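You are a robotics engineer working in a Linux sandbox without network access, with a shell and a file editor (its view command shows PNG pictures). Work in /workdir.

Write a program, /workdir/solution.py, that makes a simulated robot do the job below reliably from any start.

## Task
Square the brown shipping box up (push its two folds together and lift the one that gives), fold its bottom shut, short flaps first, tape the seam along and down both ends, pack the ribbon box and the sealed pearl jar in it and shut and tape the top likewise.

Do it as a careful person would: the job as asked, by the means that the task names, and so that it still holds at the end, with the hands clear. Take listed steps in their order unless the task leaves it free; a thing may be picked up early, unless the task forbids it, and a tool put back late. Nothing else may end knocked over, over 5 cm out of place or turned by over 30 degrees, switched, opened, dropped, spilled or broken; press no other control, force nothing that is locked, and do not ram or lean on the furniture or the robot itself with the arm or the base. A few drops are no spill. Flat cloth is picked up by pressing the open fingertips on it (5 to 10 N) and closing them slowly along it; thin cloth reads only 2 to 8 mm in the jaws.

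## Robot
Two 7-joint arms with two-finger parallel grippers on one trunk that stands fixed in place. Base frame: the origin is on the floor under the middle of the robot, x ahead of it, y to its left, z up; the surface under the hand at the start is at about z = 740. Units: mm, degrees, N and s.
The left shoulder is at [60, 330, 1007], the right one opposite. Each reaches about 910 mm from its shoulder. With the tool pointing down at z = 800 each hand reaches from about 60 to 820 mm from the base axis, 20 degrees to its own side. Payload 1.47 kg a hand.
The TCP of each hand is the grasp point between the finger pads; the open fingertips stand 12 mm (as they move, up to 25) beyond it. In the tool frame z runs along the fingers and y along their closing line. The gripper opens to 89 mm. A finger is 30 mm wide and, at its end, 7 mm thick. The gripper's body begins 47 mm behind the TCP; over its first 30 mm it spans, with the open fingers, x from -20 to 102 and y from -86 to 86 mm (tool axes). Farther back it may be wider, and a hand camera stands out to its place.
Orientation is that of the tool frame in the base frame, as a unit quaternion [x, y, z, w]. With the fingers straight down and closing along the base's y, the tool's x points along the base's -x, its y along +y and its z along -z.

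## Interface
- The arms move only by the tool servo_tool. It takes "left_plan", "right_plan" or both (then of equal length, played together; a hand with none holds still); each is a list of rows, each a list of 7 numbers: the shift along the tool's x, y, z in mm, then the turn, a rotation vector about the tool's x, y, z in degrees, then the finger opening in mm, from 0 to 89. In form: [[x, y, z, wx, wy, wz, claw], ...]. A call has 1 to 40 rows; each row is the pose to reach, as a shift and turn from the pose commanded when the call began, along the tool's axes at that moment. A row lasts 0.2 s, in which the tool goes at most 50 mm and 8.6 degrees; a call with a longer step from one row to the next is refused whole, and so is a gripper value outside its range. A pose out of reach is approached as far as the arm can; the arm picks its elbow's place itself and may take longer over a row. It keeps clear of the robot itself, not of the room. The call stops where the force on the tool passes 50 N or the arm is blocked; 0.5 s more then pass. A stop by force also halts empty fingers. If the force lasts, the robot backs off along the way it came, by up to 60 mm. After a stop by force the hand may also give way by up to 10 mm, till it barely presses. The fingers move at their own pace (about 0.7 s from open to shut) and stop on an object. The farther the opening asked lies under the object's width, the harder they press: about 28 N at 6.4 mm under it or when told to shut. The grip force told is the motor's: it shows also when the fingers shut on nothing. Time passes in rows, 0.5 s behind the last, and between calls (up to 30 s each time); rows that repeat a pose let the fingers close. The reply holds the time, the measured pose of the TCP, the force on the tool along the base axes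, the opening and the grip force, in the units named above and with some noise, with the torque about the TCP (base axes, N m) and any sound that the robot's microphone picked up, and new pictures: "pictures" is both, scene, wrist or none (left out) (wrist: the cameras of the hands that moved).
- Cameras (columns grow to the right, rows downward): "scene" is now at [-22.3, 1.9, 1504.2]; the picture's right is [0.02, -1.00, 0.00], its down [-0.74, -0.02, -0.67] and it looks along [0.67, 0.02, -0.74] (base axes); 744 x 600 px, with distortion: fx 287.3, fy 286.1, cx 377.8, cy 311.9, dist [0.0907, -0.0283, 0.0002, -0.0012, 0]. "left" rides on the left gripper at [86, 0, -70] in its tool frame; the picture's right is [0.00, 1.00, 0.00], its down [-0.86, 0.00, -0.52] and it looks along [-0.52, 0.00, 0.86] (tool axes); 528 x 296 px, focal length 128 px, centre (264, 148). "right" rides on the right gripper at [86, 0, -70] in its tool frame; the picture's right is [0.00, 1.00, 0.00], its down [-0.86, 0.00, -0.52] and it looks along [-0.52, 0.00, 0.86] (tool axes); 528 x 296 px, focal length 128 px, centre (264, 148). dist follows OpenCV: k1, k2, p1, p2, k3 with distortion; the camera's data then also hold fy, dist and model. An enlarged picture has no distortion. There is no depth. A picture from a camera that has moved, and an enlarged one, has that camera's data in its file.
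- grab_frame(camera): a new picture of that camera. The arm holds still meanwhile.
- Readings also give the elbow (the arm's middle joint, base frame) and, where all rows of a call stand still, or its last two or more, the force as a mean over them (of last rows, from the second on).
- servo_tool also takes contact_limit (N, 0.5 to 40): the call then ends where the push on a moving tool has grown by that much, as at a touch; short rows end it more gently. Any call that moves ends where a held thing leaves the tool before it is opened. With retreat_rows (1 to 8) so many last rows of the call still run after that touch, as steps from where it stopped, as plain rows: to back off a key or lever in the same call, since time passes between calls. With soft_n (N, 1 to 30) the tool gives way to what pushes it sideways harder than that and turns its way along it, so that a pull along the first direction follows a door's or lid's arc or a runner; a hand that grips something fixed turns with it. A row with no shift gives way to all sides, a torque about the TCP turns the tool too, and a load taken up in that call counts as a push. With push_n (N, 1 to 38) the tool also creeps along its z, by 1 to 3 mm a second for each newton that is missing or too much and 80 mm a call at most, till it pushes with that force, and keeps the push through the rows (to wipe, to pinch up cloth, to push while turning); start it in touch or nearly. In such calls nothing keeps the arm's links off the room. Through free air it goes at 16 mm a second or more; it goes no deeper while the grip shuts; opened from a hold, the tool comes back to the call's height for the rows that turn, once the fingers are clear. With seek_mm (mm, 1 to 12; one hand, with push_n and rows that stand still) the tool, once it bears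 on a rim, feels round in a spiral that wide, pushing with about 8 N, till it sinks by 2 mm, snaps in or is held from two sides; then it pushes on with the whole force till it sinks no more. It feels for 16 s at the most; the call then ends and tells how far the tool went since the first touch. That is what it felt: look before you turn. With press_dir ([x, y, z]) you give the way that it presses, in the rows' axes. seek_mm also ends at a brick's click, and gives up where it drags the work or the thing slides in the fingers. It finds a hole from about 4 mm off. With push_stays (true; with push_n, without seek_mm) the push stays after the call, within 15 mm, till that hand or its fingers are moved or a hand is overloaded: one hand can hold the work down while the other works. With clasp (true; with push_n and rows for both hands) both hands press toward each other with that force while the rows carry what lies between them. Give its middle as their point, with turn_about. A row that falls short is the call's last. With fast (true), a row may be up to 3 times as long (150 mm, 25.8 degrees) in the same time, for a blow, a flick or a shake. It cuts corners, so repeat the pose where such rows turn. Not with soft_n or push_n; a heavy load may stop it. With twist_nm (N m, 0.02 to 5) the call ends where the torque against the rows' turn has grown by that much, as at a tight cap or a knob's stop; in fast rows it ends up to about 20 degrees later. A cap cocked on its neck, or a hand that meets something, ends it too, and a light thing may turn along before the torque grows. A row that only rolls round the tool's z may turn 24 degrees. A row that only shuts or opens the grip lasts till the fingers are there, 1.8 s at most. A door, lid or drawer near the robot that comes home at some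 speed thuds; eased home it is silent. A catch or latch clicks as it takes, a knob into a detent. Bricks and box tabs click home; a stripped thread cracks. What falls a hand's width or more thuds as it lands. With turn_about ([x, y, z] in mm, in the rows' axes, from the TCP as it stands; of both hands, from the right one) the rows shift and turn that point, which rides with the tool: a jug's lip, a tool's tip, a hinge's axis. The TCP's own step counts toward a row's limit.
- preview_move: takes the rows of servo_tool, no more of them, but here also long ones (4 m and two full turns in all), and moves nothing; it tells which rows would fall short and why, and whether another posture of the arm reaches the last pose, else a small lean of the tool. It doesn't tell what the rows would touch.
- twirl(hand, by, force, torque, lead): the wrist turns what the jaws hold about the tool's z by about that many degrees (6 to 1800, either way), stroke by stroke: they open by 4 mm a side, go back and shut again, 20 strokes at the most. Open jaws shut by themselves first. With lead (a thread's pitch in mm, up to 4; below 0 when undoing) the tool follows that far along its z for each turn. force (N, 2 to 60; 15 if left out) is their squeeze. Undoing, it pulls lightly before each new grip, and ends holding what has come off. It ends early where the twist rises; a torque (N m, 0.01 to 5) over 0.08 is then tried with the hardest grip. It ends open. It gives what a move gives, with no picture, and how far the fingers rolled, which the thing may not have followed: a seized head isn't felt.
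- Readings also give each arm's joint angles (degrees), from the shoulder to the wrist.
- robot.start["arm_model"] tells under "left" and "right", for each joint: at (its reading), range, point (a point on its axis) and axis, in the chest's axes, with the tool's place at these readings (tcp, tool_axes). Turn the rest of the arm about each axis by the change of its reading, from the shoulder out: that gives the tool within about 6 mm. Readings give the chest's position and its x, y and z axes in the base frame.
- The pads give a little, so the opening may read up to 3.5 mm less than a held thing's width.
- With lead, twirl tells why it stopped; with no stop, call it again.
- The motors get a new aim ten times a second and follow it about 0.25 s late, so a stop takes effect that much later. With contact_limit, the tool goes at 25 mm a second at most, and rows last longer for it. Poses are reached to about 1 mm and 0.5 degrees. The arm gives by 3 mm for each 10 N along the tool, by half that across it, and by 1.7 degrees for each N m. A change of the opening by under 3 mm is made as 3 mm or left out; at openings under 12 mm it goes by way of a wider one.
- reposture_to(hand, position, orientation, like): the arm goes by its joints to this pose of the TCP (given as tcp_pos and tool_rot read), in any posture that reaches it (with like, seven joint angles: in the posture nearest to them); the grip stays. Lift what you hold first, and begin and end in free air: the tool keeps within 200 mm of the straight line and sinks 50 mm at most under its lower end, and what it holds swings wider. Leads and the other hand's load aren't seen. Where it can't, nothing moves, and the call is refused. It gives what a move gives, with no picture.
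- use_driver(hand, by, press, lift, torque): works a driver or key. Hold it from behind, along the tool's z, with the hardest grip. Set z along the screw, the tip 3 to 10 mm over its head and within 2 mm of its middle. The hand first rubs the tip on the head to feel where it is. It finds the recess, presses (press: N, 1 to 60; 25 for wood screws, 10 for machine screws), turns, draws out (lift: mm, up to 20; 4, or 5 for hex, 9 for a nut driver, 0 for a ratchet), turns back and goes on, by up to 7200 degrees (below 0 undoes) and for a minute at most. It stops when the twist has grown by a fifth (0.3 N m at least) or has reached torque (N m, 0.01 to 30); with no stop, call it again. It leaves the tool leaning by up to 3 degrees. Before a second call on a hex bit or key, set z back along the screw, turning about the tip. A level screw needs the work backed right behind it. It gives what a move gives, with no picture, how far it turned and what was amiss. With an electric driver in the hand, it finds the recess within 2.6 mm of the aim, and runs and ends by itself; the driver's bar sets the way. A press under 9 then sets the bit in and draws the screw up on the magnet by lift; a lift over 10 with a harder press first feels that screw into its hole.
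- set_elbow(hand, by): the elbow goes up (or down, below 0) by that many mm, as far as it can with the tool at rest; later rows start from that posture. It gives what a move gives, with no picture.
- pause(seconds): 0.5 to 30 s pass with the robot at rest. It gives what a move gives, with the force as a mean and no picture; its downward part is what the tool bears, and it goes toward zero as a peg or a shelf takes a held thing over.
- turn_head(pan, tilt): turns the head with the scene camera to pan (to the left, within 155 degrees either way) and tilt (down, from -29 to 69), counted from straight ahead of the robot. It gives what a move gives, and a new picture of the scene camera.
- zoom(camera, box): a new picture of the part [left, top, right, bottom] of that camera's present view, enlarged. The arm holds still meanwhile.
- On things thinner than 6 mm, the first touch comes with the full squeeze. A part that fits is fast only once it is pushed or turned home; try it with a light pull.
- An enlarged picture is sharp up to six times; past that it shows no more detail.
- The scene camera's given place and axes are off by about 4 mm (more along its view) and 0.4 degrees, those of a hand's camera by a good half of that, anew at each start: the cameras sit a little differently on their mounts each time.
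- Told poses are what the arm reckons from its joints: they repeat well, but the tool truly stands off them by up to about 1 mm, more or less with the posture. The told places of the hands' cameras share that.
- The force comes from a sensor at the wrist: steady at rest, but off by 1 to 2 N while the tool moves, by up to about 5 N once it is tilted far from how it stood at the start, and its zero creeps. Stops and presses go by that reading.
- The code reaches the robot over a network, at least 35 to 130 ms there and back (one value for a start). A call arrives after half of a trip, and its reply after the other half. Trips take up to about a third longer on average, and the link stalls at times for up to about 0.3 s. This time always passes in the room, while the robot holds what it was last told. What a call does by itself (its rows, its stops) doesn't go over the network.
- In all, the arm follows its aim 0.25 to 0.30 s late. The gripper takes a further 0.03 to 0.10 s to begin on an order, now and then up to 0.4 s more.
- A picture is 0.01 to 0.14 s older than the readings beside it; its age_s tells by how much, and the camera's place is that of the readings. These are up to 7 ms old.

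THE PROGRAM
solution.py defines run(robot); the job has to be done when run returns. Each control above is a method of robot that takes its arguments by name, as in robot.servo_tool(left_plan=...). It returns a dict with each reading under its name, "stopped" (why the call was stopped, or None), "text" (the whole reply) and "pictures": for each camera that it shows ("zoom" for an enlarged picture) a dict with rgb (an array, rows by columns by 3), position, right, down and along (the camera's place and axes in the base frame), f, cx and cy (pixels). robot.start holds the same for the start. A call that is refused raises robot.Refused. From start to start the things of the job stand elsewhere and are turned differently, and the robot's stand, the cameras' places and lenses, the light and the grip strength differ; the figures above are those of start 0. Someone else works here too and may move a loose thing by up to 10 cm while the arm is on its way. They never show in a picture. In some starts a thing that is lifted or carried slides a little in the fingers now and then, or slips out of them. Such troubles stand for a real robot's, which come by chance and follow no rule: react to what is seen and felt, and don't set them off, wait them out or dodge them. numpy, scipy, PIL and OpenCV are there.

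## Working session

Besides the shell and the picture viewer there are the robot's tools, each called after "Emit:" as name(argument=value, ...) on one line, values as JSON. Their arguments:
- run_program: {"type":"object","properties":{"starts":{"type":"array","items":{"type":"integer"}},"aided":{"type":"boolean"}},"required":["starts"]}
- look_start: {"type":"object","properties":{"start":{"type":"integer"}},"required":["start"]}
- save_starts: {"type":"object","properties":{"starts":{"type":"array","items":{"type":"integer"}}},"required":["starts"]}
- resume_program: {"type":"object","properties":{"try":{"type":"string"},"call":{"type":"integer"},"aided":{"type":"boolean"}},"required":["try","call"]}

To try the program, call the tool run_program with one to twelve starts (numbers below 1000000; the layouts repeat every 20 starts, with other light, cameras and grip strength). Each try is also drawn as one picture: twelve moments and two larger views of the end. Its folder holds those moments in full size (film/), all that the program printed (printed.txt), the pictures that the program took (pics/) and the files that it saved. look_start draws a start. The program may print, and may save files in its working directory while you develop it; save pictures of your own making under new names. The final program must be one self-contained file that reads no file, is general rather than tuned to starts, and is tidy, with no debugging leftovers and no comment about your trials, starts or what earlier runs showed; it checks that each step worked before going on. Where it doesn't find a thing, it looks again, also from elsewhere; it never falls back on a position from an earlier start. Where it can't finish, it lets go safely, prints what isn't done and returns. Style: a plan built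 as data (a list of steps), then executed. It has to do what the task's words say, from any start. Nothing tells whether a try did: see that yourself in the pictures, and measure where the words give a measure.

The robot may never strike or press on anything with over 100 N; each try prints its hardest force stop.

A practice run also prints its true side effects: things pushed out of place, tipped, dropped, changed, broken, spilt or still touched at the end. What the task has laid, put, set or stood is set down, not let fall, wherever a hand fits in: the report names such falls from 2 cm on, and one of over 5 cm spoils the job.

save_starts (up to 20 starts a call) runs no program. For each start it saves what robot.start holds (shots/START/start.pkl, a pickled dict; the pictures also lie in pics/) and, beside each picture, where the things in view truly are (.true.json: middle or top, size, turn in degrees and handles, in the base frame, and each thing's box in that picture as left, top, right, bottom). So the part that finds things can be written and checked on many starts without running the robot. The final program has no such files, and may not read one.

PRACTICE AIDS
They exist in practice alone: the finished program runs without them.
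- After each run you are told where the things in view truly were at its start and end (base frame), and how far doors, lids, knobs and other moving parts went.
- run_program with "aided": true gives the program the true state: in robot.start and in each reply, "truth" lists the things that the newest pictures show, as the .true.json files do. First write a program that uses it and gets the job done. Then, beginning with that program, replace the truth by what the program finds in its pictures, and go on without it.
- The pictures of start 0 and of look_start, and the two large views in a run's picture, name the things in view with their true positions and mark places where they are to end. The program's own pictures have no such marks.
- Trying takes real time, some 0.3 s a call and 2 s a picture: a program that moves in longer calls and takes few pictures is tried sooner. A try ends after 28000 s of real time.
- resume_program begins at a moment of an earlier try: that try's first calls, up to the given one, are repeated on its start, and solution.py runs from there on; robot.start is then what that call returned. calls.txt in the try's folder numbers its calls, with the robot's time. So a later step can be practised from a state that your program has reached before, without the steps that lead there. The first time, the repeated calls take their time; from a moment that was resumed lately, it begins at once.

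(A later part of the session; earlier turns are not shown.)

```bash
cd /workdir && cat src/eyes.py
```

```text
# ---------------------------------------------------------------- pictures

TABLE = 740.0


def block(x, y, z):
    return np.array([(i, j, k) for i in x for j in y for k in z], float)


def drum(x, y, radius, heights):
    return np.array([(x + radius * cs(a)[0], y + radius * cs(a)[1], z) for a in range(0, 360, 12) for z in heights])


def ramp(values, middle, width):
    return np.clip((values - middle) / width + 0.5, 0, 1)


class View:
    """A picture with its camera. For each colour it tells what speaks for it (1) and against it (-1) at each pixel."""

    def __init__(self, picture, mount=np.eye(4), table=None):
        self.camera = pose(picture["position"], np.column_stack([picture[axis] for axis in ("right", "down", "along")])) @ mount
        self.f, self.centre = picture["f"], vec(picture["cx"], picture["cy"])
        logs = np.log(cv2.GaussianBlur(picture["rgb"].astype(np.float32), (0, 0), 0.8) + 4)
        tint = np.dstack([logs[..., 0] - logs[..., 1], logs[..., 2] - logs[..., 1], logs.mean(2)])
        self.shape = tint.shape[:2]
        self.table = self.table_tint(tint) if table is None else table
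        red, blue, light = (tint - self.table).transpose(2, 0, 1)
        self.light, self.warm = light, (warm := red - blue)
        brown, crimson, black = ramp(warm, 0.18, 0.12), ramp(red, 0.58, 0.2) * (blue > -0.3), ramp(-light, 0.75, 0.3)
        black = cv2.morphologyEx((black * (1 - brown)).astype(np.float32), cv2.MORPH_OPEN, cv2.getStructuringElement(cv2.MORPH_ELLIPSE, (13, 13)))
        orange = ramp(warm, 0.62, 0.15) * (1 - crimson)
        mint, navy = ramp(-red, 0.09, 0.05) * (blue < 0.25), ramp(blue, 0.26, 0.1) * (red < -0.04)
        bare = (1 - brown) * ramp(warm, -0.09, 0.03) * (red > -0.08) * (light > -1.1)
        self.colours = {"table": bare * ramp(warm, -0.04, 0.02), "card": brown * (1 - orange) * (1 - crimson) - bare, "brown": 2 * brown - 1,
                        "roll": orange + crimson - bare, "red": 2 * crimson - 1, "black": 2 * black - 1,
                        "mint": np.maximum(mint, navy) - bare, "navy": 2 * navy - 1, "green": mint}

    def table_tint(self, tint):
        patch = self.level(tint, block(np.arange(300, 580, 10), np.arange(-400, 520, 10), [TABLE])[None]).reshape(-1, 3)
        patch = patch[patch[:, 2] > 0]
        return np.median(patch[patch[:, 2] >= np.median(patch[:, 2])], axis=0)

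    def pixels(self, points):
        local = (points - self.camera[:3, 3]) @ self.camera[:3, :3]
        return self.centre + self.f * local[..., :2] / np.maximum(local[..., 2:], 5)

    def rays(self):
        """A far point on the line of sight of each pixel."""
        grid = np.dstack(np.indices(self.shape)[::-1])
        return carry(self.camera, 1000 * np.dstack([(grid - self.centre) / self.f, np.ones(self.shape)]))

    def level(self, image, points):
        """The image's values at a grid of points."""
        return cv2.remap(image.astype(np.float32), self.pixels(points).astype(np.float32), None, cv2.INTER_LINEAR)

    def outline(self, solids):
        mask = np.zeros(self.shape, np.uint8)
        for solid in solids:
            corners = np.round(16 * np.clip(self.pixels(solid), -4000, 4000)).astype(np.int32)
            cv2.fillConvexPoly(mask, cv2.convexHull(corners), 1, shift=4)
        return mask

    def match(self, parts):
        """How far the picture bears out parts, given as {colour: convex solids}: pixels for less those against, and all."""
        total = np.zeros(2)
        for colour, solids in parts.items():
            mask = self.outline(solids)
            total += vec(cv2.mean(self.colours[colour], mask)[0], 1) * cv2.countNonZero(mask)
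        return total

    def fit(self, model, start, steps):
        """The model's values that match best near `start`, and the share of its outline that agrees."""
        best = climb(lambda values: self.match(model(values))[0], start, steps)
        agreeing, area = self.match(model(best))
        return best, agreeing / max(area, 1)


def climb(score, start, steps):
    best = vec(*start)
    for size in (1, 0.3):
        simplex = np.vstack([best, best + size * np.diag(steps)])
        best = minimize(lambda values: -score(values), best, method="Nelder-Mead",
                        options=dict(initial_simplex=simplex, xatol=0.15, fatol=np.inf, maxfev=70 * len(best))).x
    return best


FINGERS = [block((-15, 15), (-6.5, 6.5), (-8, 23)), block((-9, 9), (-13, 13), (-8, 16))]
AROUND_FINGERS = [block((-21, 21), (-16, 16), (8, 33))]


def finger_offset(view, hand):
    """How far from their expected place the shut fingers show, across the line of sight (mm)."""
    def score(values):
        T = shifted(hand, view.camera[:3, :2] @ values)
        fingers = [carry(T, solid) for solid in FINGERS]
        return 2 * view.match({"black": fingers})[0] - view.match({"black": fingers + [carry(T, AROUND_FINGERS[0])]})[0]

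    grid = block(range(-30, 31, 5), range(-30, 31, 5), [0])[:, :2]
    return climb(score, max(grid, key=score), (3, 3))


def mount_error(sightings):
    """The camera's true pose in its told frame, from (point, offset at which it shows), both in that frame."""
    spread = vec(4, 4, 6, *np.radians([0.4] * 3))
    rows, offsets = [], []
    for point, offset in sightings:
        across = np.column_stack([np.eye(2), -point[:2] / point[2]])
        rows.append(across @ np.hstack([-np.eye(3), np.cross(np.eye(3), point)]) * spread)
        offsets.append(offset)
    A, b = np.vstack(rows), np.concatenate(offsets)
    error = np.linalg.solve(A.T @ A + 0.5 * np.eye(6), A.T @ b)
    return pose(error[:3] * spread[:3], Rot.from_rotvec(error[3:] * spread[3:]).as_matrix()), np.abs(A @ error - b).max()


# ---------------------------------------------------------------- finding things
# Each is first spotted by a patch of colour (`mark` in its frame, `size` wide), then its outline is fitted.

HUB = drum(-104, 60, 35.5, [25])
THINGS = {
    "flat box": dict(colour="card", mark=(0, 0, 5), size=220, rest=0, turns=range(-90, 90, 10), least=0.75,
                     parts={"card": [block((-131, 131), (-171, 171), (2, 7))]}),
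    "tape gun": dict(colour="red", mark=(-104, 60, 25), size=60, rest=29, turns=range(-180, 180, 6), least=0.6,
                     parts={"red": [HUB, block((-294, -166), (21, 41), (-14, 14))], "roll": [drum(-104, 60, 53, (-24, 24))]}),
    "ribbon box": dict(colour="green", mark=(0, 0, 48), size=50, rest=0, turns=range(-90, 90, 10), least=0.6,
                       parts={"mint": [block((-50, 50), (-24, 24), (0, 48))]}),
    "pearl jar": dict(colour="navy", mark=(0, 0, 62), size=40, rest=0, turns=[0], least=0.4,
                      parts={"navy": [drum(0, 0, 25, (56, 62))]}),
}
CELL = 5
AREA = block(range(100, 900, CELL), range(-600, 700, CELL), [TABLE]).reshape(800 // CELL, -1, 3)


def parts_at(parts, T):
    return {colour: [carry(T, solid) for solid in solids] for colour, solids in parts.items()}


def find(view, name, where):
    """The thing's frame if it shows in the part `where` of AREA, else None."""
    thing = THINGS[name]
    mark, cells = vec(*thing["mark"]), thing["size"] // CELL | 1
    patch = cv2.blur(view.level(view.colours[thing["colour"]], AREA + (thing["rest"] + mark[2]) * UP), (cells, cells))
    x, y, _ = AREA[np.unravel_index(np.argmax(np.where(where, patch, -2)), patch.shape)]

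    def frame(values):
        return spot(*values[:2], TABLE + thing["rest"], values[2]) @ pose((-mark[0], -mark[1], 0))

    def model(values):
        return parts_at(thing["parts"], frame(values))

    starts = sorted(((x, y, yaw) for yaw in thing["turns"]), key=lambda values: -view.match(model(values))[0])
    values, share = max((view.fit(model, start, (8, 8, 5)) for start in starts[:2]), key=lambda fit: fit[1])
    if share < thing["least"]:
        return None
    return short_panel_left(view, frame(values)) if name == "flat box" else frame(values)


def short_panel_left(view, F):
    """The flat box's frame, turned so that the slits between its upper flaps lie left of the middle."""
    def slit(y):
        strips = carry(F, block([*range(-120, -70, 4), *range(74, 124, 4)], np.arange(y - 9, y + 10), [8])).reshape(-1, 19, 3)
        return np.ptp(view.level(view.light, strips), axis=1).mean()

    return F if slit(30) > slit(-30) else F @ spot(0, 0, 0, 180)


# ---------------------------------------------------------------- the standing box

LONG, SHORT, FLAP, CARD = 204.0, 144.0, 70.0, 3.5
LYING, INVERTED, UPRIGHT = 104.0, 131.0, 64.0       # height of the walls' middle in each stance
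RIM = 64.0                                          # from the walls' middle to the shut flaps' face


def box_solids(stance, sealed, skew, flaps):
    """The box in its frame; flaps are the near, far, left and right upper ones' angles."""
    half, slant = vec(LONG + 1, SHORT + 1) / 2, np.tan(np.radians(skew))
    if stance == LYING:
        tube = block((-RIM if sealed else -INVERTED, INVERTED), (-half[1], half[1]), (0, LONG + CARD))
        return [tube + np.outer(tube[:, 2] - LYING, slant * Y)]
    top = stance + RIM
    rim = block((-1, 1), (-1, 1), [0])[[0, 1, 3, 2]] * vec(*half, 0)
    solids = [np.vstack([rim[[k - 1, k]] + z * UP for z in (3 * sealed, top - 7)]) for k in range(4)] + [rim + 3 * UP] * sealed
    for outward, angle in zip((-X, X, Y, -Y), flaps):
        hinge, width, drop = (LONG / 2, SHORT - 11, 6) if outward[0] else (SHORT / 2, LONG - 10, 2)
        axes = np.column_stack([outward, np.cross(UP, outward), UP]) @ turn(Y, -angle)
        solids.append(carry(pose(hinge * outward + (top - drop) * UP, axes),
                            block((-CARD / 2, CARD / 2), (-width / 2, width / 2), (0, FLAP - 1))))
    return [solid + np.outer(solid[:, 1], slant * X) for solid in solids]


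def find_box(view, guess, stance, sealed, flaps):
    """The box's frame and flap angles, with how well they match; or None."""
    def model(values):
        return parts_at({"card": box_solids(stance, sealed, values[3], values[4:])}, spot(*values[:2], TABLE, values[2]))

    def rough(values):
        return model([*values, 0, *flaps])

    def score(values):
        return view.match(model(values))[0] - np.abs(values[3:] - usual) @ vec(5, 3, 3, 3, 3)

    starts = [(*(guess[:2, 3] + shift[:2]), yaw_of(guess)) for shift in block(*[range(-120, 121, 30)] * 2, [0])]
    values, _ = view.fit(rough, max(starts, key=lambda values: view.match(rough(values))[0]), (15, 15, 8))
    usual = vec(0, *flaps)
    values = vec(*values, *usual)
    for _ in range(2):
        values = climb(score, values, (5, 5, 3, 4, 15, 15, 15, 15))
    outline = view.outline(model(values)["card"])
    rim = cv2.dilate(outline, np.ones((15, 15), np.uint8)) - outline
    inside, outside = view.colours["card"][outline > 0], view.colours["card"][rim > 0]
    if (inside > 0.5).mean() < 0.3 or (inside < -0.5).mean() > 0.06 or (outside > 0.5).mean() > 0.25:
        return None
    return score(values) - 15 * np.linalg.norm(values[:2] - guess[:2, 3]), spot(*values[:2], TABLE, values[2]), values[3], values[4:]


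def tape_contrast(view, B, top):
    """How much more orange than the card beside it the seam shows, at its palest place from the near wall to the far end."""
    path = np.vstack([block([-LONG / 2 - 2], [0], top - np.arange(16, 41, 6)), block(range(-90, 91, 10), [0], [top])])

    def across(ys):
        return view.level(view.warm, carry(B, path[:, None] + np.outer(ys, Y)))

    return (across((-10, -6, 6, 10)).min(1) - np.median(across((-58, -52, -46, 46, 52, 58)), axis=1)).min()


def chart(view):
    """The x of the table's near edge, and the cells of AREA in which the bare table shows."""
    light = view.level(view.light, AREA)
    profile = np.median(light[:, np.abs(AREA[0, :, 1] - 50) < 350], axis=1)
    edge = AREA[np.argmax((profile[4:] - profile[:-4])[:50]) + 3, 0, 0]
    lines = cv2.morphologyEx(view.light.astype(np.float32), cv2.MORPH_BLACKHAT, np.ones((7, 7), np.uint8))
    return edge, view.level(view.colours["table"] * (lines < 0.1), AREA) > 0.6


class Eyes:
    """Takes the pictures."""

    def __init__(self, rig):
        self.rig, self.mount, self.tables, self.head = rig, np.eye(4), {}, None

    def view(self, camera, picture, mount):
        view = View(picture, mount, self.tables.get(camera))
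        self.tables.setdefault(camera, view.table)
        return view

    def turn(self, pan=3):
        self.head = self.rig.call("turn_head", pan=pan, tilt=52)["pictures"]["scene"]

    def zoom(self, points):
        """The head camera's view, enlarged round these points."""
        head, size = self.head, vec(*self.head["rgb"].shape[1::-1])
        local = (points - head["position"]) @ np.column_stack([head[axis] for axis in ("right", "down", "along")])
        slopes = local[:, :2] / local[:, 2:]
        pixels = vec(head["cx"], head["cy"]) + head["f"] * slopes * (1 + head["dist"][0] * (slopes ** 2).sum(1, keepdims=True))
        half = size * min(0.5, (np.ptp(pixels, axis=0) / size).max() / 2)
        middle = np.clip((pixels.min(0) + pixels.max(0)) / 2, half, size - half)
        reply = self.rig.call("zoom", camera="scene", box=[int(edge) for edge in (*(middle - half), *(middle + half))])
        return self.view("scene", reply["pictures"]["zoom"], self.mount)

    def wide(self):
        return self.zoom(np.vstack([block((190,), (-420, 500), [TABLE]), block((820,), (-520, 620), [TABLE])]))

    def wrist(self, side):
        return self.view(side, self.rig.call("grab_frame", camera=side)["pictures"][side], np.eye(4))

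    def calibrate(self):
        """Find how the head camera truly sits, from where it sees the fingertips."""
        self.mount, sightings = np.eye(4), []
        for x, y, z in ((430, 120, 850), (310, 75, 1000)):
            self.rig.go({side: placed(leaning(-sign * Y, 35, X), (0, 0, TIP[2]), vec(x, 50 + sign * y, z)) for side, sign in SIDES.items()},
                        hold=3, claw=dict.fromkeys(SIDES, 0))
            view = self.zoom(block((x - 60, x + 60), (-20 - y, 120 + y), [z]))
            for side in SIDES:
                hand = self.rig.at(side)
                sightings.append((carry(np.linalg.inv(view.camera) @ hand, (0, 0, 15)), finger_offset(view, hand)))
        self.rig.park()
        self.mount, misfit = mount_error(sightings)
        if misfit > 2:
            raise Failed("the fingertips were not seen clearly")
```

```bash
cd /workdir && cat src/acts.py
```

```text
# ---------------------------------------------------------------- handling the box
# A box frame lies on the table under the box's middle, x ahead and y to the left. Standing, x runs along the seam.

def drag(rig, way):
    """Press the flat box with both hands and slide it along its way."""
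    bias = spot(0, 0, 0, -yaw_of(blend(way[0], way[-1], 0.5)))

    def hands(F, heights):
        return {side: F @ bias @ placed(leaning(-sign * Y, 10, X), (0, 0, TIP[2]), vec(0, sign * 90, heights[side])) for side, sign in SIDES.items()}

    rig.approach(hands(way[0], dict.fromkeys(SIDES, 130)))
    rig.go(hands(way[0], dict.fromkeys(SIDES, 25)))
    heights = {}
    for side in SIDES:
        if not rig.feel({side: hands(way[0], {"left": -3, "right": -3})[side]}, 3.0):
            raise Failed("the flat box was not felt")
        heights[side] = carry(rig.at(side), (0, 0, TIP[2]))[2] - TABLE - 1.0
    rig.work([hands(F, heights) for F in way], 8, 3)
    rig.go(hands(way[-1], dict.fromkeys(SIDES, 120)))


def square(rig, F, line):
    """Push the flat box's folds together, lift the right one, bend the tube past square and lay it on a short wall."""
    def finger(side, tilt, y, z):
        sign = SIDES[side]
        return F @ placed(leaning(-sign * Y, tilt, X), (0, sign * TIP[1], TIP[2]), vec(line, y, z))

    def folds(left, right, low, lift):
        return {"left": finger("left", 15, 170 - left, low["left"]), "right": finger("right", 30, right - 170, low["right"] + lift)}

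    def corners(angle, rise, tilts):
        (c, s), (c2, s2) = cs(rise), cs(angle - rise)
        return {"left": finger("left", tilts[0], 200 * c - 30, 200 * s + 3.5),
                "right": finger("right", tilts[1], -140 * c2 - 30, 140 * s2 + 4)}

    def level(angle):
        c, s = cs(angle)
        return np.degrees(np.arctan2(140 * s, 200 + 140 * c))

    def pinched(angle):
        return corners(angle, level(angle) * min(1, (angle - 30) / 40), vec(15, 30) + vec(40, 25) * np.clip((angle - 40) / 60, 0, 1))

    rig.approach(folds(-12, -12, dict.fromkeys(SIDES, 130), 0))
    rig.go(folds(-12, -12, dict.fromkeys(SIDES, 15), 0))
    low = {}
    for side in SIDES:
        if not rig.feel({side: folds(-12, -12, dict.fromkeys(SIDES, -8), 0)[side]}, 2.5, 1.0):
            raise Failed("the table was not felt beside the fold")
        low[side] = carry(rig.at(side), (0, SIDES[side] * TIP[1], TIP[2]))[2] - TABLE + {"left": 0.3, "right": 3.0}[side]
    rig.work([folds(-12, -12, low, 0), folds(3, 3, low, 1)], 2)
    rig.work([folds(4, 7, low, 20), folds(10, 19, low, 28)], 2)
    rig.work([corners(35, 2, (15, 30))] + [pinched(angle) for angle in range(40, 139, 7)], 10, 7)
    rig.work([pinched(angle) for angle in (128, 120, 112)]
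             + [corners(112 - 12 * k, level(112) + (92 - level(112)) * k, (55 - 10 * k, 55 - 8 * k)) for k in np.linspace(0, 1, 8)], 10, 7)
    across = F[:3, 1]
    rig.work(rig.offset(left=45 * across + 10 * UP, right=-25 * across + 12 * UP), 5)
    rig.go(rig.offset(left=40 * UP, right=-20 * across + 130 * UP))


def cramped(B):
    """Whether an arm would have to fold too far to clasp the box with its wrist toward the robot."""
    return carry(B, block([-107], (-320, 320), [0]))[:, 0].min() < 265


def roll(rig, start, height, goal, new_height, way, hold_at, force):
    """Clasp the long walls and take the box to the goal, close over the table, turning it a quarter ahead (way = 1), back (-1) or not (0)."""
    wrists = unit(UP - way * X)

    def clasp(half):
        axes = {side: aim(-sign * Y * cs(30)[0] - wrists * cs(30)[1], X + way * UP) for side, sign in SIDES.items()}
        return {side: placed(R, (0, np.sign(R[:, 1] @ wrists) * TIP[1], TIP[2]), hold_at + SIDES[side] * half * Y) for side, R in axes.items()}

    def body(k, clear):
        c, s = cs(90 * abs(way) * k)
        return blend(start, goal, k) @ pose((0, 0, height * c + new_height * s + clear), turn(Y, 90 * way * k))

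    rig.approach(within(body(0, 140), clasp(135)))
    rig.go(within(body(0, 0), clasp(115)))
    free = rig.force("left") - rig.force("right")
    rig.work(within(body(0, 0), clasp(80)), 6)
    for half in range(75, 59, -3):
        rig.work(within(body(0, 0), clasp(half)), 2)
        if (rig.force("left") - rig.force("right") - free) @ start[:3, 1] > 2 * force:
            break
    else:
        raise Failed("the box was not felt between the hands")
    rig.work([within(body(k, 14), clasp(half)) for k in np.linspace(0, 1, 13)] + [within(body(1, 9), clasp(half))], 14, 5)
    rig.feel(within(body(1, -12), clasp(half)), 2.5, 1.5)
    across = goal[:3, 1]
    rig.work(rig.offset(left=30 * across, right=-30 * across), 5)
    rig.go([rig.offset(left=50 * across + 70 * UP, right=-50 * across + 70 * UP), PARK])


def on_flap(R, hinge, inward, angle, radius, face):
    """Shut fingers with axes R against a flap's outer (face = 1) or inner (-1) face; at 90 degrees the flap is shut."""
    c, s = cs(angle)
    along, normal = inward * s + UP * c, face * (UP * s - inward * c)
    corners = np.array([TIP * (i, j, 1) for i in (-1, 1) for j in (-1, 1)]) @ R.T
    leading = corners[np.argsort(-face * corners @ inward)[:2]].mean(0)
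    return pose(hinge + radius * along + normal * (CARD / 2 + leading @ normal - (corners @ normal).min()) - leading, R)


def crease(rig, hands, first, bend, last):
    """Bend two flaps with a hand each, from the angle `first` to `bend`, and let them spring back."""
    rig.go(hands(first), 15)
    free = {side: rig.force(side) for side in SIDES}
    rig.work([hands(angle) for angle in np.linspace(first, bend, int(abs(bend - first) / 10) + 2)], hold=4)
    felt = min(np.linalg.norm(rig.force(side) - free[side]) for side in SIDES)
    rig.work([hands(angle) for angle in np.linspace(bend, last, 9)], 9)
    rig.go(rig.offset(left=90 * UP, right=90 * UP))
    if felt < 1.5:
        raise Failed("a flap was not felt")


def fold_short(rig, B, top):
    """Fold both short flaps far in, so that they spring back to about level."""
    def hands(angle):
        tilt, radius = np.interp(angle, (100, 160), (16, 3)), np.interp(angle, (0, 75, 165), (48, 38, 44))
        return {side: B @ on_flap(leaning(-sign * X, tilt, sign * X), vec(sign * LONG / 2, 0, top - 6), -sign * X, angle, radius, 1)
                for side, sign in SIDES.items()}

    between = {"right": pose((400, B[1, 3] - 220, 1110), aim(-UP, Y))}
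    rig.approach([between, {side: shifted(T, 70 * UP) for side, T in hands(-20).items()}])
    try:
        crease(rig, hands, -20, 171, 55)
    finally:
        rig.go([rig.offset(left=20 * UP, right=20 * UP), between])


def fold_long(rig, B, top, first):
    """Crease both long flaps shut, taking them from `first` degrees; they spring half open again."""
    def hands(angle):
        return {side: B @ on_flap(leaning(-sign * Y, max(40, 5 - angle), X), vec(0, sign * SHORT / 2, top - 2), -sign * Y, angle, 50, 1)
                for side, sign in SIDES.items()}

    wide = {side: shifted(T, SIDES[side] * 30 * B[:3, 1]) for side, T in hands(first).items()}
    rig.approach({side: shifted(T, 90 * UP) for side, T in wide.items()})
    rig.go(wide)
    crease(rig, hands, first, 96, 25)


def flare_long(rig, B, top):
    """Bend both long flaps outward, so that a hand fits into the box."""
    def hands(angle):
        return {side: B @ on_flap(leaning(-sign * Y, 12, X), vec(0, sign * SHORT / 2, top - 2), -sign * Y, angle, 52, -1)
                for side, sign in SIDES.items()}

    rig.approach({side: shifted(T, 80 * UP) for side, T in hands(14).items()})
    crease(rig, hands, 14, -118, -40)


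def raise_long(rig, B, top, first):
    """Squeeze the flared long flaps upright by their edges; pushing under them would lift the box."""
    def hands(angle, wide=0, high=0):
        c, s = cs(angle)
        return {side: B @ placed(leaning(-sign * Y, 25, X), (0, sign * 12, 2), vec(0, sign * (SHORT / 2 - FLAP * s + wide), top - 2 + FLAP * c + high))
                for side, sign in SIDES.items()}

    rig.approach(hands(first, 25, 110))
    rig.go(hands(first, 25))
    rig.work([hands(angle) for angle in np.linspace(first, 35, 7)], 5)
    rig.work(hands(-30, 10, 15), 8)
    rig.go(rig.offset(left=60 * UP, right=60 * UP))


# ---------------------------------------------------------------- handling the wares
# A ware's frame lies on the table under its middle, x along its length; `place` is that frame in the box's.

WARES = {
    "ribbon box": dict(width=48, grip=pose((-13, 0, 54), leaning(X, 5, X)), place=pose((18, -5, 4), turn(UP, 90) @ turn(X, -15)) @ pose((0, -24, 0))),
    "pearl jar": dict(width=53, grip=pose((0, 0, 72), aim(-UP, X)), place=spot(-18, -6, 5, 52)),
}


def set_down(rig, name, hand):
    """Lower the held ware until it stands, with the hand at about this pose, and let go."""
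    rig.go({"right": shifted(hand, 60 * UP)}, 15)
    if not (rig.feel({"right": shifted(hand, 25 * UP)}, 4.0, 4.0) or rig.feel({"right": shifted(hand, -10 * UP)}, 2.0, 1.5)):
        raise Failed(f"the {name} was not felt to stand")
    if not rig.holds("right", WARES[name]["width"]):
        raise Failed(f"the {name} has slipped out")
    rig.grip("right", WARES[name]["width"] + 7)
    rig.go(rig.offset(right=200 * UP), 12)


# ---------------------------------------------------------------- handling the tape gun
# The gun's frame: on the roller's axis, x from the handle to the roller, z up as it lies. It tapes toward its -y.

GUN_AXIS, HANDLE, ROLLER = 29.0, 22.0, 12.0
GUN_GRIP = pose((-184, 30.5, 2), leaning(X, 9, X))
TAIL, START_LEAN, END_LEAN = 55.0, 3.0, 52.0


class Gun:
    """The tape gun in the left hand; `grip` is the hand's pose in the gun's frame."""

    def __init__(self, rig, eyes, G):
        self.rig, self.eyes, self.grip, self.slip, self.weights = rig, eyes, GUN_GRIP, np.zeros(4), {}
        rig.go({"left": G @ GUN_GRIP}, 15)
        rig.grip("left", 0)
        if not self.held():
            raise Failed("the gun's handle is not between the fingers")
        self.width = rig.width("left")
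        self.seen, share = eyes.wrist("left").fit(lambda offset: self.hub(offset, GUN_GRIP), (0, 0, 0), (3, 3, 3))
        if share < 0.7 or np.abs(self.seen).max() > 12:
            raise Failed("the gun does not lie right in the hand")

    def held(self):
        return self.rig.holds("left", HANDLE)

    def pried(self):
        return self.rig.width("left") > self.width + 1.2

    def hub(self, offset, grip):
        return {"red": [carry(self.rig.at("left") @ pose(offset) @ np.linalg.inv(grip), HUB)]}

    def check_grip(self):
        """See from the hub of its roll how the gun has slid and turned between the fingers."""
        def grip(slip):
            return pose(GUN_GRIP[:3, 3] - vec(slip[0], 0, slip[1]), turn(Y, -slip[2]) @ GUN_GRIP[:3, :3])

        def model(slip):
            return self.hub(self.seen + slip[3] * Y, grip(slip))

        view = self.eyes.wrist("left")
        self.slip = climb(lambda slip: view.match(model(slip))[0] - 30 * slip[1] ** 2, self.slip, (3, 2, 3, 3))
        agreeing, area = view.match(model(self.slip))
        if not self.held() or agreeing < 0.6 * area:
            raise Failed("the gun has slipped")
        self.grip = grip(self.slip)

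    def on_nose(self, G, angle):
        """The hand's pose with the gun raised from its place G on its nose, which slides on the table."""
        c, s = cs(angle)
        hand = pose((0, 0, G[2, 3] + GUN_AXIS * (c - 1) + 14 * s), G[:3, :3] @ turn(Y, angle)) @ self.grip
        hand[:2, 3] = (G @ self.grip)[:2, 3] - G[:2, 0] * angle / 60 * np.clip(G[0, 3] - 600, 0, 100)
        return hand

    def taping(self, B, s, z, lean):
        """The hand's pose with the roller over the seam at s, at height z, and the handle leaning ahead."""
        return B @ pose((s, 0, z), turn(Y, lean) @ np.column_stack([-UP, -X, Y])) @ self.grip

    def push(self, B, lean):
        """The force with which the box pushes the roller, along the seam and up."""
        k = (lean - START_LEAN) / (END_LEAN - START_LEAN)
        return (self.rig.force("left") - (1 - k) * self.weights[START_LEAN] - k * self.weights[END_LEAN]) @ B[:3, [0, 2]]

    def bring(self, G, B, top):
        """Raise the gun on its nose, as it would turn in the fingers if lifted level, and take it to the box's near end."""
        def ready(aside, lean=START_LEAN):
            return shifted(self.taping(B, -LONG / 2 - 30, top - TAIL, lean), aside * (B[:3, 1] + 0.07 * UP))

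        self.rig.work([{"left": self.on_nose(G, angle)} for angle in range(6, 61, 6)], 12)
        self.check_grip()
        self.rig.go([{"left": shifted(self.on_nose(G, 60), 30 * UP)}, {"left": ready(150)}], 20, 6)
        for lean in (END_LEAN, START_LEAN):
            self.rig.go({"left": ready(150, lean)}, 20, 6, 4)
            self.weights[lean] = self.rig.force("left")
        self.check_grip()
        if np.any(np.abs(self.slip[[0, 2]]) > (14, 14)):
            raise Failed("the gun has slid in the fingers")
        self.rig.confirm()
        self.rig.go({"left": ready(0)}, 20, 6)
        self.check_grip()
        self.rig.go({"left": ready(0)})

    def put_back(self, G, top):
        """Set the gun on its nose and lay it down at G."""
        rig = self.rig
        self.check_grip()
        lift = max(0, TABLE + top + 40 - (rig.at("left") @ np.linalg.inv(self.grip))[2, 3])
        way = [shifted(rig.aimed["left"], lift * UP), shifted(rig.aimed["left"], lift * UP + Y * np.clip(210 - rig.aimed["left"][1, 3], 0, 150))]
        rig.go([{"left": T} for T in (*way, shifted(self.on_nose(G, 60), 90 * UP))], 20, 6)
        self.check_grip()
        rig.go({"left": shifted(self.on_nose(G, 60), 14 * UP)}, 15)
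        rig.feel({"left": shifted(self.on_nose(G, 60), -10 * UP)}, 1.5)
        rig.work([{"left": self.on_nose(G, angle)} for angle in range(60, -1, -6)], 10)
        rig.grip("left", 54)
        rig.go(rig.offset(left=100 * UP))


def press_seam(rig, B, top, s):
    """Hold both long flaps down with the right hand, a finger on either side of the seam."""
    def hand(height):
        return {"right": B @ pose((s, 0, top + 19 + height), aim(-UP, X))}

    rig.go([hand(100), hand(65)], claw={"right": 86})
    free = rig.force("right")[2]
    rig.work(hand(22), 5, hold=0)
    rig.work(hand(0), 4, claw={"right": 66})
    depth = 0
    while (push := rig.force("right")[2] - free) < 18:
        depth += np.clip((20 - push) / 3, 1, 4)
        if depth > 26:
            raise Failed("the flaps were not felt under the hand")
        rig.work(hand(-depth), 2)


def release_seam(rig, B):
    rig.work(rig.offset(right=50 * UP), 10, claw={"right": 80})
    rig.go(rig.offset(right=20 * UP - 170 * B[:3, 1]))


def tape_seam(rig, gun, B, top):
    """Roll tape up the near wall, along the seam and down the far wall, and cut it there."""
    end, shift = LONG / 2 + CARD / 2, vec(-18, 0)

    def hand(s, z, lean):
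        return {"left": gun.taping(B, s + shift[0], top + z + shift[1], lean)}

    def settle(s, z, lean, normal, force):
        """Press the roller on the card with about that force, or with as much as the grip bears."""
        for _ in range(14):
            push = gun.push(B, lean)
            excess = push @ normal - force
            if push[0] < -5 and normal[1]:
                raise Failed("the roller is caught")
            if abs(excess) < 0.15 * force or (-0.4 * force < excess < 0 and gun.pried()):
                return
            shift[:] += np.multiply(normal, np.clip(excess * (1.0 if normal[0] else 0.3), -3, 3))
            rig.work(hand(s, z, lean), 2)
        raise Failed("the roller does not bear on the box")

    def round_edge(s, z, lean, force):
        """Follow the far edge by feel, until the roller is on the wall under it. Gives how far it has sunk."""
        level, slope = rig.at("left")[2, 3], 0
        for _ in range(24):
            push = gun.push(B, lean)
            size = np.linalg.norm(push)
            slope = np.clip(np.degrees(np.arctan2(*push)) + 10 if size > 2.5 else slope + 20, 0, 100)
            along, down = cs(slope)
            shift[:] += 3 * vec(along, -down) + vec(2 * down, along) * np.clip(0.3 * (size - force), -1.5, 1.5)
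            rig.work(hand(s, z, lean), 4)
            if (sunk := level - rig.at("left")[2, 3]) > ROLLER + 2:
                return sunk
        raise Failed("the box's far edge was not felt")

    def follow_slip(s, z, lean):
        height = hand(s, z, lean)["left"][2, 3]
        gun.check_grip()
        shift[1] += height - hand(s, z, lean)["left"][2, 3]

    press_seam(rig, B, top, 25)
    rig.work(hand(-end, -TAIL, START_LEAN))
    settle(-end, -TAIL, START_LEAN, (-1, 0), 6)
    rig.work(hand(-end, ROLLER + 7, START_LEAN), 4)
    shift[:] = 0, 3
    for s in (-end + 7, -75, -55):
        rig.work(hand(s, ROLLER, 0), 5)
        settle(s, ROLLER, 0, (0, 1), 11.5)
    release_seam(rig, B)
    for s, lean, force in ((-10, 5, 11), (35, 15, 10), (70, 32, 8.5), (end - 9, END_LEAN, 7)):
        rig.work(hand(s, ROLLER, lean), 5, 3)
        settle(s, ROLLER, lean, (0, 1), force)
        if s == 35:
            follow_slip(s, ROLLER, lean)
    rig.go(rig.offset(right=-80 * B[:3, 0]))
    press_seam(rig, B, top, -55)
    low = round_edge(s, ROLLER, END_LEAN, 7) - TAIL - 2
    rig.heard = ""
    for z, lower in ((ROLLER, low / 2), (low / 2, low)):
        settle(s, z, END_LEAN, (1, 0), 6.3)
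        rig.work(hand(s, lower, END_LEAN), 4)
    unrolled = "rip" in rig.heard
    for lean in (47, 43, 39):
        rig.work(hand(s + 2, low, lean), 3, 2)
        if "snap" in rig.heard or gun.push(B, lean)[0] > 8 or gun.pried():
            break
    rig.work(hand(s + 28, low, 40), 4, 3)
    shift[1] = 0
    rig.go(hand(s + 28, 50, 25))
    release_seam(rig, B)
    rig.go(hand(40, 60, 5))
    if not unrolled:
        raise Failed("no tape was heard to unroll on the far wall")
```

```bash
cd /workdir && cat src/bench.py src/job.py
```

```text
# ---------------------------------------------------------------- making room
# A footprint is a set of points on the table; its clearance is their least distance from anything in the way.

def patch(x, y):
    return block(*(np.linspace(a, b, int((b - a) / 12) + 2) for a, b in (x, y)), [0])


FLAT = patch((-131, 131), (-171, 171))
PUSH_LANE = patch((-33, 33), (-330, 262))
ROLL_LANE = patch((-168, 168), (-78, 78))
OPEN_BOX = patch((-108, 108), (-136, 136))
FINGER_ROOM = np.vstack([patch((-15, 15), (-50, -35)), patch((-15, 15), (35, 50))])
HAND_ROOM = np.vstack([patch((-30, 30), (-82, 82)), patch((-60, 105), (-25, 25))])
FOOTPRINTS = {"tape gun": np.vstack([drum(-104, 60, 54, [0]), block((12,), (-13, 50), [0]), block((-296,), (20, 42), [0]), block((-170,), (-3,), [0])]),
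              "ribbon box": block((-50, 50), (-24, 24), [0]), "pearl jar": drum(0, 0, 27, [0])}


def cells(points):
    index = np.rint((points[..., :2] - AREA[0, 0, :2]) / CELL).astype(int)
    return np.clip(index, 0, np.array(AREA.shape[:2]) - 1)


def covered(*solids):
    mask = np.zeros(AREA.shape[:2], np.uint8)
    for solid in solids:
        cv2.fillConvexPoly(mask, cv2.convexHull(cells(solid)[:, ::-1].astype(np.int32)), 1)
    return mask > 0


def distances(taken):
    return cv2.distanceTransform((~taken).astype(np.uint8), cv2.DIST_L2, 5) * CELL


def clearance(room, footprint, T):
    return room[tuple(cells(carry(T, footprint)).T)].min()


class Bench:
    """The table: its near edge, what is fixed on it, and where the loose things lie."""

    def __init__(self, view, things):
        self.things = things
        self.edge, bare = chart(view)
        solids = [carry(T, solid) for name, T in things.items() for solids in THINGS[name]["parts"].values() for solid in solids]
        solids += [carry(T, FOOTPRINTS[name] + (z - THINGS[name]["rest"]) * UP) for name, T in things.items() if name in FOOTPRINTS for z in (0, 30, 60)]
        known = cv2.dilate((view.level(view.outline(solids), AREA) > 0).astype(np.uint8), np.ones((5, 5), np.uint8)) > 0
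        other = (~bare & ~known & (AREA[..., 0] > self.edge + 15)).astype(np.uint8)
        other = cv2.morphologyEx(other, cv2.MORPH_CLOSE, np.ones((3, 3), np.uint8))
        self.fixed = cv2.morphologyEx(other, cv2.MORPH_OPEN, np.ones((3, 3), np.uint8)) > 0
        ahead = self.fixed & (np.abs(AREA[..., 1] - 100) < 200) & (AREA[..., 0] > self.edge + 200)
        self.foot = AREA[ahead][:, 0].min(initial=AREA[-1, 0, 0])
        self.view, self.printed = view, cv2.dilate((view.colours["brown"] > -0.5).astype(np.uint8), np.ones((5, 5), np.uint8))

    def unprinted(self, view):
        """A later view of the head camera, in which the boxes printed on the leaflet do not count as card."""
        behind = view.outline([block((self.foot - 5, 3000), (-1500, 1500), [TABLE])]) > 0
        view.colours["card"][behind] = (view.colours["brown"] * self.view.level(1 - self.printed, view.rays()))[behind]
        return view

    def taken(self, without=()):
        return self.fixed | covered(*(carry(T, FOOTPRINTS[name]) for name, T in self.things.items() if name in FOOTPRINTS and name not in without))

    def site(self, stance, y):
        """Where the box stands to be taped: the gun has to pass between it and the leaflet, and the arm before it."""
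        x = np.clip(self.foot - (185 if stance == INVERTED else 220), self.edge + 115, 445)
        return spot(x, y, TABLE, -np.clip((405 - x) / 3.5, 0, 10))

    def grasp(self, name, W, box=None, without=()):
        """The ware's frame, turned for the roomiest grasp, and how much room the hand has."""
        low = distances(self.taken((name, *without)))
        tall = distances(self.fixed | covered(*([] if box is None else [carry(box, OPEN_BOX)])))
        outward = np.degrees(np.arctan2(W[1, 3] + 330, W[0, 3] - 60))
        twists = np.arange(-105, 106, 15) if name == "pearl jar" else (yaw_of(W) - outward) % 180 - vec(0, 180)
        options = []
        for twist in twists[np.abs(twists) < 125]:
            frame = spot(*W[:3, 3], outward + twist)
            hand = frame @ pose(WARES[name]["grip"][:3, 3])
            options.append((min(clearance(low, FINGER_ROOM, hand) + 5, clearance(tall, HAND_ROOM, hand), 25), -abs(twist), len(options), frame))
        room, _, _, frame = max(options)
        return frame, room

    def slide(self, room, goal):
        """A free way for the flat box to the goal, as a list of frames, or None."""
        start = self.things["flat box"]
        least = min(10, clearance(room, FLAT, start))
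        for dx, dy in sorted(block(range(-100, 61, 20), range(-80, 81, 20), [0])[:, :2].tolist(), key=np.linalg.norm):
            way = [shifted(blend(start, goal, k), vec(dx, dy, 0) * min(1, 3 * k, 3 - 3 * k)) for k in np.linspace(0, 1, 13)]
            if all(clearance(room, FLAT, F) >= least and F[0, 3] > min(start[0, 3], self.edge + 90) - 1 for F in way):
                return way
        return None

    def layout(self, without, inertia):
        """The flat box's way, the line of the push and the standing box's y, with those wares set aside; or None."""
        room, start = distances(self.taken(without)), self.things["flat box"]
        sites = {}
        for y in range(0, 141, 20):
            hands = [self.grasp(name, self.things[name], self.site(UPRIGHT, y), (*without, *list(WARES)[:k]))[1]
                     for k, name in enumerate(WARES) if name not in without]
            free = min(*(clearance(room, ROLL_LANE, self.site(stance, y)) for stance in (INVERTED, UPRIGHT)), *hands, 25)
            if free >= 10:
                sites[y] = 4 * free - abs(y - 60) / 4
        options = []
        frames = [spot(x, y, TABLE, yaw) for x in np.arange(max(340, self.edge + 100), 521, 15) for y in range(-30, 211, 15) for yaw in range(-15, 16, 5)]
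        for F in frames + [start] * bool(abs(yaw_of(start)) < 18 and start[0, 3] > self.edge + 90):
            flat = clearance(room, FLAT, F)
            for line in range(-40, 41, 20) if flat >= 10 else ():
                free = min(flat + 5, clearance(room, PUSH_LANE + line * X, F), 30)
                cost = gap(F, start)[0] / 10 + abs(yaw_of(F)) + abs(line) / 3 + abs(F[0, 3] - 430) / 10 + abs(F[1, 3] - 120) / 10 + inertia * (F is not start)
                if free >= 12 and carry(F, block([line], (-190, 190), [0]))[:, 0].min() > self.edge + 35:
                    options.append((cost - 4 * free, len(options), F, line))
        for _, _, F, line in sorted(options)[:60]:
            tube = F @ pose((0, -100, 0))
            ys = [y for y in sites if all(clearance(room, ROLL_LANE, blend(tube, self.site(INVERTED, y), k)) >= 10 for k in (0.3, 0.5, 0.7))]
            if ys and (way := [] if F is start else self.slide(room, F)) is not None:
                return way, line, max(ys, key=sites.get)
        return None

    def lay_by(self, name, way, line, y):
        """The nearest place for a ware that is out of the way of all the work."""
        F = way[-1] if way else self.things["flat box"]
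        needed = [carry(T, FLAT) for T in (*way, F, self.things["flat box"])] + [carry(F, PUSH_LANE + line * X), carry(self.site(UPRIGHT, y), 1.7 * OPEN_BOX)]
        room = distances(self.taken((name,)) | covered(*needed) | (AREA[..., 0] < self.edge))
        places = AREA[(AREA[..., 0] < 650) & (AREA[..., 1] < y - 100) & (AREA[..., 1] > -450)]
        worth = np.minimum(room[tuple(cells(places).T)], 85) - np.linalg.norm(places - self.things[name][:3, 3], axis=1) / 20
        return places[np.argmax(worth)]


# ---------------------------------------------------------------- the job

class Job:
    """What is known of the work, and its steps. A step that fails can be begun again."""

    def __init__(self, robot):
        self.rig = Rig(robot)
        self.eyes = Eyes(self.rig)
        self.bench = self.line = self.y = self.box = self.put_down = None
        self.lifted = set()
        self.stance, self.meant, self.sealed, self.flaps = LYING, LYING, False, np.zeros(4)

    @property
    def top(self):
        return self.stance + RIM

    # ---- looking

    def seek(self, name, view=None):
        """Find a loose thing: in the head camera, else in the hands' cameras, else with the head turned."""
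        where = (AREA[..., 0] > self.bench.edge) & ~self.bench.fixed if self.bench else AREA[..., 0] > 200
        for side in (None, *SIDES):
            if (T := find(self.eyes.wrist(side) if side else view or self.eyes.wide(), name, where)) is not None:
                return T
        for pan in (30, -30):
            self.eyes.turn(pan)
            T = find(self.eyes.zoom(AREA.reshape(-1, 3)), name, where)
            self.eyes.turn()
            if T is not None:
                return T
        raise Failed(f"the {name} is not to be seen")

    def close_look(self, side, name, T):
        """Find a thing again from the hand that hovers over it."""
        near = (np.linalg.norm(AREA - T[:3, 3], axis=2) < 260) & (AREA[..., 0] > self.bench.edge)
        if (T := find(self.eyes.wrist(side), name, near)) is None:
            raise Failed(f"the {name} is not under the hand")
        return T

    def box_view(self, B, half, height):
        return self.bench.unprinted(self.eyes.zoom(carry(B, block((-half, half), (-half, half), (0, height)))))

    def watch(self, solids, B):
        """Have the hands' next approach make sure that nobody has moved the box."""
        def model(shift):
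            return parts_at({"card": solids}, B @ spot(*shift[:2], 0, shift[2]))

        def confirm():
            view = self.box_view(B, 220, 150)
            shift, _ = view.fit(model, (0, 0, 0), (30, 30, 8))
            (before, area), (after, _) = view.match(model((0, 0, 0))), view.match(model(shift))
            if after - before > 0.05 * area:
                raise Failed("the box has been moved")

        self.rig.confirm = confirm

    def look_at_box(self):
        """Find the standing box; after a roll it may be in either stance."""
        self.rig.park()
        for half in (190, 330):
            view = self.box_view(self.box, half, 200)
            fits = [(fit, stance) for stance in {self.stance, self.meant} if (fit := find_box(view, self.box, stance, self.sealed, self.flaps))]
            if fits:
                (_, self.box, skew, flaps), self.stance = max(fits, key=lambda found: found[0][0])
                self.meant, self.flaps[2:] = self.stance, flaps[2:]
                if abs(skew) > 25:
                    raise Failed("the box is not square")
                return self.watch(box_solids(self.stance, self.sealed, skew, self.flaps), self.box)
        raise Failed("the box is not to be seen as it should stand")

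    def lies_in_box(self, name):
        """Look into the open box with the right hand's camera."""
        self.rig.go({"right": self.box @ pose((-80, 0, 290), aim(-UP, X))})
        inside = covered(carry(self.box, block((-LONG / 2, LONG / 2), (-SHORT / 2, SHORT / 2), [0])))
        view = self.eyes.wrist("right")
        view.colours["navy"] = -np.maximum(view.colours["brown"], 2 * view.colours["green"] - 1)     # the lid glares from above
        W = find(view, name, inside)
        return W is not None and inside[tuple(cells(W[:3, 3]))]

    # ---- steps

    def get_ready(self):
        rig = self.rig
        rig.go({side: shifted(rig.aimed[side], UP * max(0, 1090 - rig.aimed[side][2, 3])) for side in SIDES})
        for side in SIDES:
            rig.reposture(side)
        self.eyes.turn()
        self.eyes.wide()
        self.eyes.calibrate()

    def make_room(self):
        """Slide the flat box to where the hands have room at its folds; wares that leave none are set aside."""
        for attempt in range(7):
            self.rig.park()
            view = self.eyes.wide()
            self.bench = Bench(view, {name: self.seek(name, view) for name in THINGS})
            for aside in ((), *zip(WARES), tuple(WARES)):
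                if layout := self.bench.layout(aside, 25 + 15 * attempt):
                    break
            else:
                raise Failed("there is no room for the box")
            way, self.line, self.y = layout
            if aside:
                self.set_aside(aside[0], self.bench.lay_by(aside[0], *layout))
            elif way:
                self.watch(THINGS["flat box"]["parts"]["card"], way[0])
                drag(self.rig, [F for F in way if gap(F, way[0])[1] < 62])
            else:
                return
        raise Failed("the flat box does not come to its place")

    def square_up(self):
        if self.box is not None:
            with suppress(Failed):
                return self.look_at_box()
        self.make_room()
        F = self.bench.things["flat box"]
        if (F := find(self.box_view(F, 230, 0), "flat box", np.linalg.norm(AREA - F[:3, 3], axis=2) < 15)) is None:
            raise Failed("the flat box has been moved")
        self.watch(THINGS["flat box"]["parts"]["card"], F)
        self.box = F @ pose((0, -100, 0))
        square(self.rig, F, self.line)
        self.look_at_box()

    def move_box(self, goal, stance, way, hold_at):
        packed = not WARES.keys() & self.bench.things.keys()
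        self.meant = stance
        roll(self.rig, self.box, self.stance, goal, stance, way, vec(*hold_at), 7 if packed else 4)
        self.box = goal
        self.look_at_box()
        if self.stance != stance:
            raise Failed("the box has not turned")

    def turn_box(self, stance, way, hold_at):
        """Roll the box a quarter turn into that stance."""
        self.look_at_box()
        if self.stance != stance:
            site, self.flaps = self.bench.site(INVERTED, self.y), np.zeros(4)
            if way > 0 and cramped(self.box):
                self.move_box(site, self.stance, 0, (0, 0, 15))
            self.move_box(site, stance, way, hold_at)

    def bring_to_site(self):
        """Look at the box, and carry it to where it can be taped if it stands elsewhere."""
        self.look_at_box()
        site = self.bench.site(self.stance, self.y)
        x, y, _ = self.box[:3, 3] - site[:3, 3]
        if abs(x) > 14 or abs(y) > 30 or gap(self.box, site)[1] > 7:
            self.move_box(site, self.stance, 0, (0, 0, 25))

    def shut_short(self):
        self.look_at_box()
        fold_short(self.rig, self.box, self.top)
        self.flaps[:2] = 90

    def shut_long(self):
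        self.look_at_box()
        if self.flaps[2:].min() < -22:
            raise_long(self.rig, self.box, self.top, self.flaps[2:].min() - 5)
            self.flaps[2:] = 5
            self.look_at_box()
        fold_long(self.rig, self.box, self.top, -25)
        self.flaps[2:] = 48

    def open_wide(self):
        if self.flaps[2:].min() > -22:
            self.bring_to_site()
        else:
            self.look_at_box()
        flare_long(self.rig, self.box, self.top)
        self.flaps[2:] = -57
        self.look_at_box()
        if self.flaps[2:].max() > -38:
            raise Failed("the long flaps do not stay open")

    def pick_up(self, name, box=None):
        """Take a ware with the right hand and lift it a little. Gives the hand's pose as it stood."""
        rig, ware, W = self.rig, WARES[name], self.seek(name)
        for _ in range(4):
            self.bench.things[name] = W
            hand = self.bench.grasp(name, W, box)[0] @ ware["grip"]
            if gap(rig.at("right"), shifted(hand, 170 * UP))[0] < 25:
                break
            rig.go({"right": shifted(hand, 170 * UP)}, claw={"right": ware["width"] + 22})
            W = self.close_look("right", name, W)
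        rig.go([{"right": shifted(hand, height * UP)} for height in (150, 0)], 18)
        rig.grip("right", ware["width"] - 4)
        if not rig.holds("right", ware["width"]):
            raise Failed(f"the {name} is not between the fingers")
        self.lifted.add(name)
        self.put_down = lambda: self.deliver(name, hand, 230) if rig.holds("right", ware["width"]) else None
        return hand

    def deliver(self, name, goal, height):
        """Take the held ware up, across at that height over the hand's goal, and set it down there."""
        rig = self.rig
        rig.go([rig.offset(right=UP * (goal[2, 3] + height - rig.aimed["right"][2, 3])), {"right": shifted(goal, height * UP)}], 25, 6)
        set_down(rig, name, goal)

    def set_aside(self, name, place):
        hand = self.pick_up(name)
        self.deliver(name, shifted(hand, place - self.bench.things[name][:3, 3]), 80)

    def pack(self, name):
        self.look_at_box()
        if not (name in self.lifted and self.lies_in_box(name)):
            self.rig.park()
            hand, goal = self.pick_up(name, self.box), self.box @ WARES[name]["place"] @ WARES[name]["grip"]
            self.rig.go([{"right": shifted(T, 215 * UP)} for T in (hand, goal)], 25, 6)
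            self.rig.confirm()
            set_down(self.rig, name, goal)
            if not self.lies_in_box(name):
                raise Failed(f"the {name} is not in the box")
        del self.bench.things[name]

    def tape(self):
        self.bring_to_site()
        rig, G = self.rig, self.seek("tape gun")
        for _ in range(4):
            rig.go({"left": shifted(G @ GUN_GRIP, 130 * UP)}, claw={"left": 54})
            G = self.close_look("left", "tape gun", G)
            if gap(rig.at("left"), shifted(G @ GUN_GRIP, 130 * UP))[0] < 25:
                break
        rig.go({"left": shifted(G @ GUN_GRIP, 110 * UP)})
        gun = Gun(rig, self.eyes, G)

        def put_down():
            if rig.aimed["right"][2, 3] < TABLE + self.top + 40:
                release_seam(rig, self.box)
            if gun.held():
                gun.put_back(G, self.top)

        self.put_down = put_down
        gun.bring(G, self.box, self.top)
        tape_seam(rig, gun, self.box, self.top)
        self.flaps[2:] = 90
        put_down()
        self.look_at_box()
        if tape_contrast(self.box_view(self.box, 150, self.top), self.box, self.top) < 0.08:
            raise Failed("the tape does not cover the seam")
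        self.sealed = True

    def let_go(self):
        """Get the hands free and clear, whatever they were doing."""
        for release in (self.put_down, self.rig.park):
            self.rig.aimed = {side: self.rig.at(side) for side in SIDES}
            with suppress(Failed):
                release and release()
        self.put_down = None


PLAN = [
    ("get ready", Job.get_ready),
    ("square the box up", Job.square_up),
    ("stand it bottom up", Job.turn_box, INVERTED, 1, (-15, 0, 15)),
    ("fold the bottom's short flaps", Job.shut_short),
    ("fold the bottom's long flaps", Job.shut_long),
    ("tape the bottom", Job.tape),
    ("lay the box on its end", Job.turn_box, LYING, -1, (12, 0, 25)),
    ("stand it upright", Job.turn_box, UPRIGHT, -1, (42, 0, 35)),
    ("open its top wide", Job.open_wide),
    ("pack the ribbon box", Job.pack, "ribbon box"),
    ("pack the pearl jar", Job.pack, "pearl jar"),
    ("fold the top's short flaps", Job.shut_short),
    ("fold the top's long flaps", Job.shut_long),
    ("tape the top", Job.tape),
]
ATTEMPTS = 4


def run(robot):
    job = Job(robot)
    for number, (title, step, *arguments) in enumerate(PLAN):
        for _ in range(ATTEMPTS):
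            try:
                step(job, *arguments)
                job.put_down = None
                break
            except Failed as trouble:
                print(f"{title}: {trouble}")
                job.let_go()
        else:
            print("Not done:", "; ".join(title for title, *_ in PLAN[number:]))
            return
    print("The box is packed and taped.")
```

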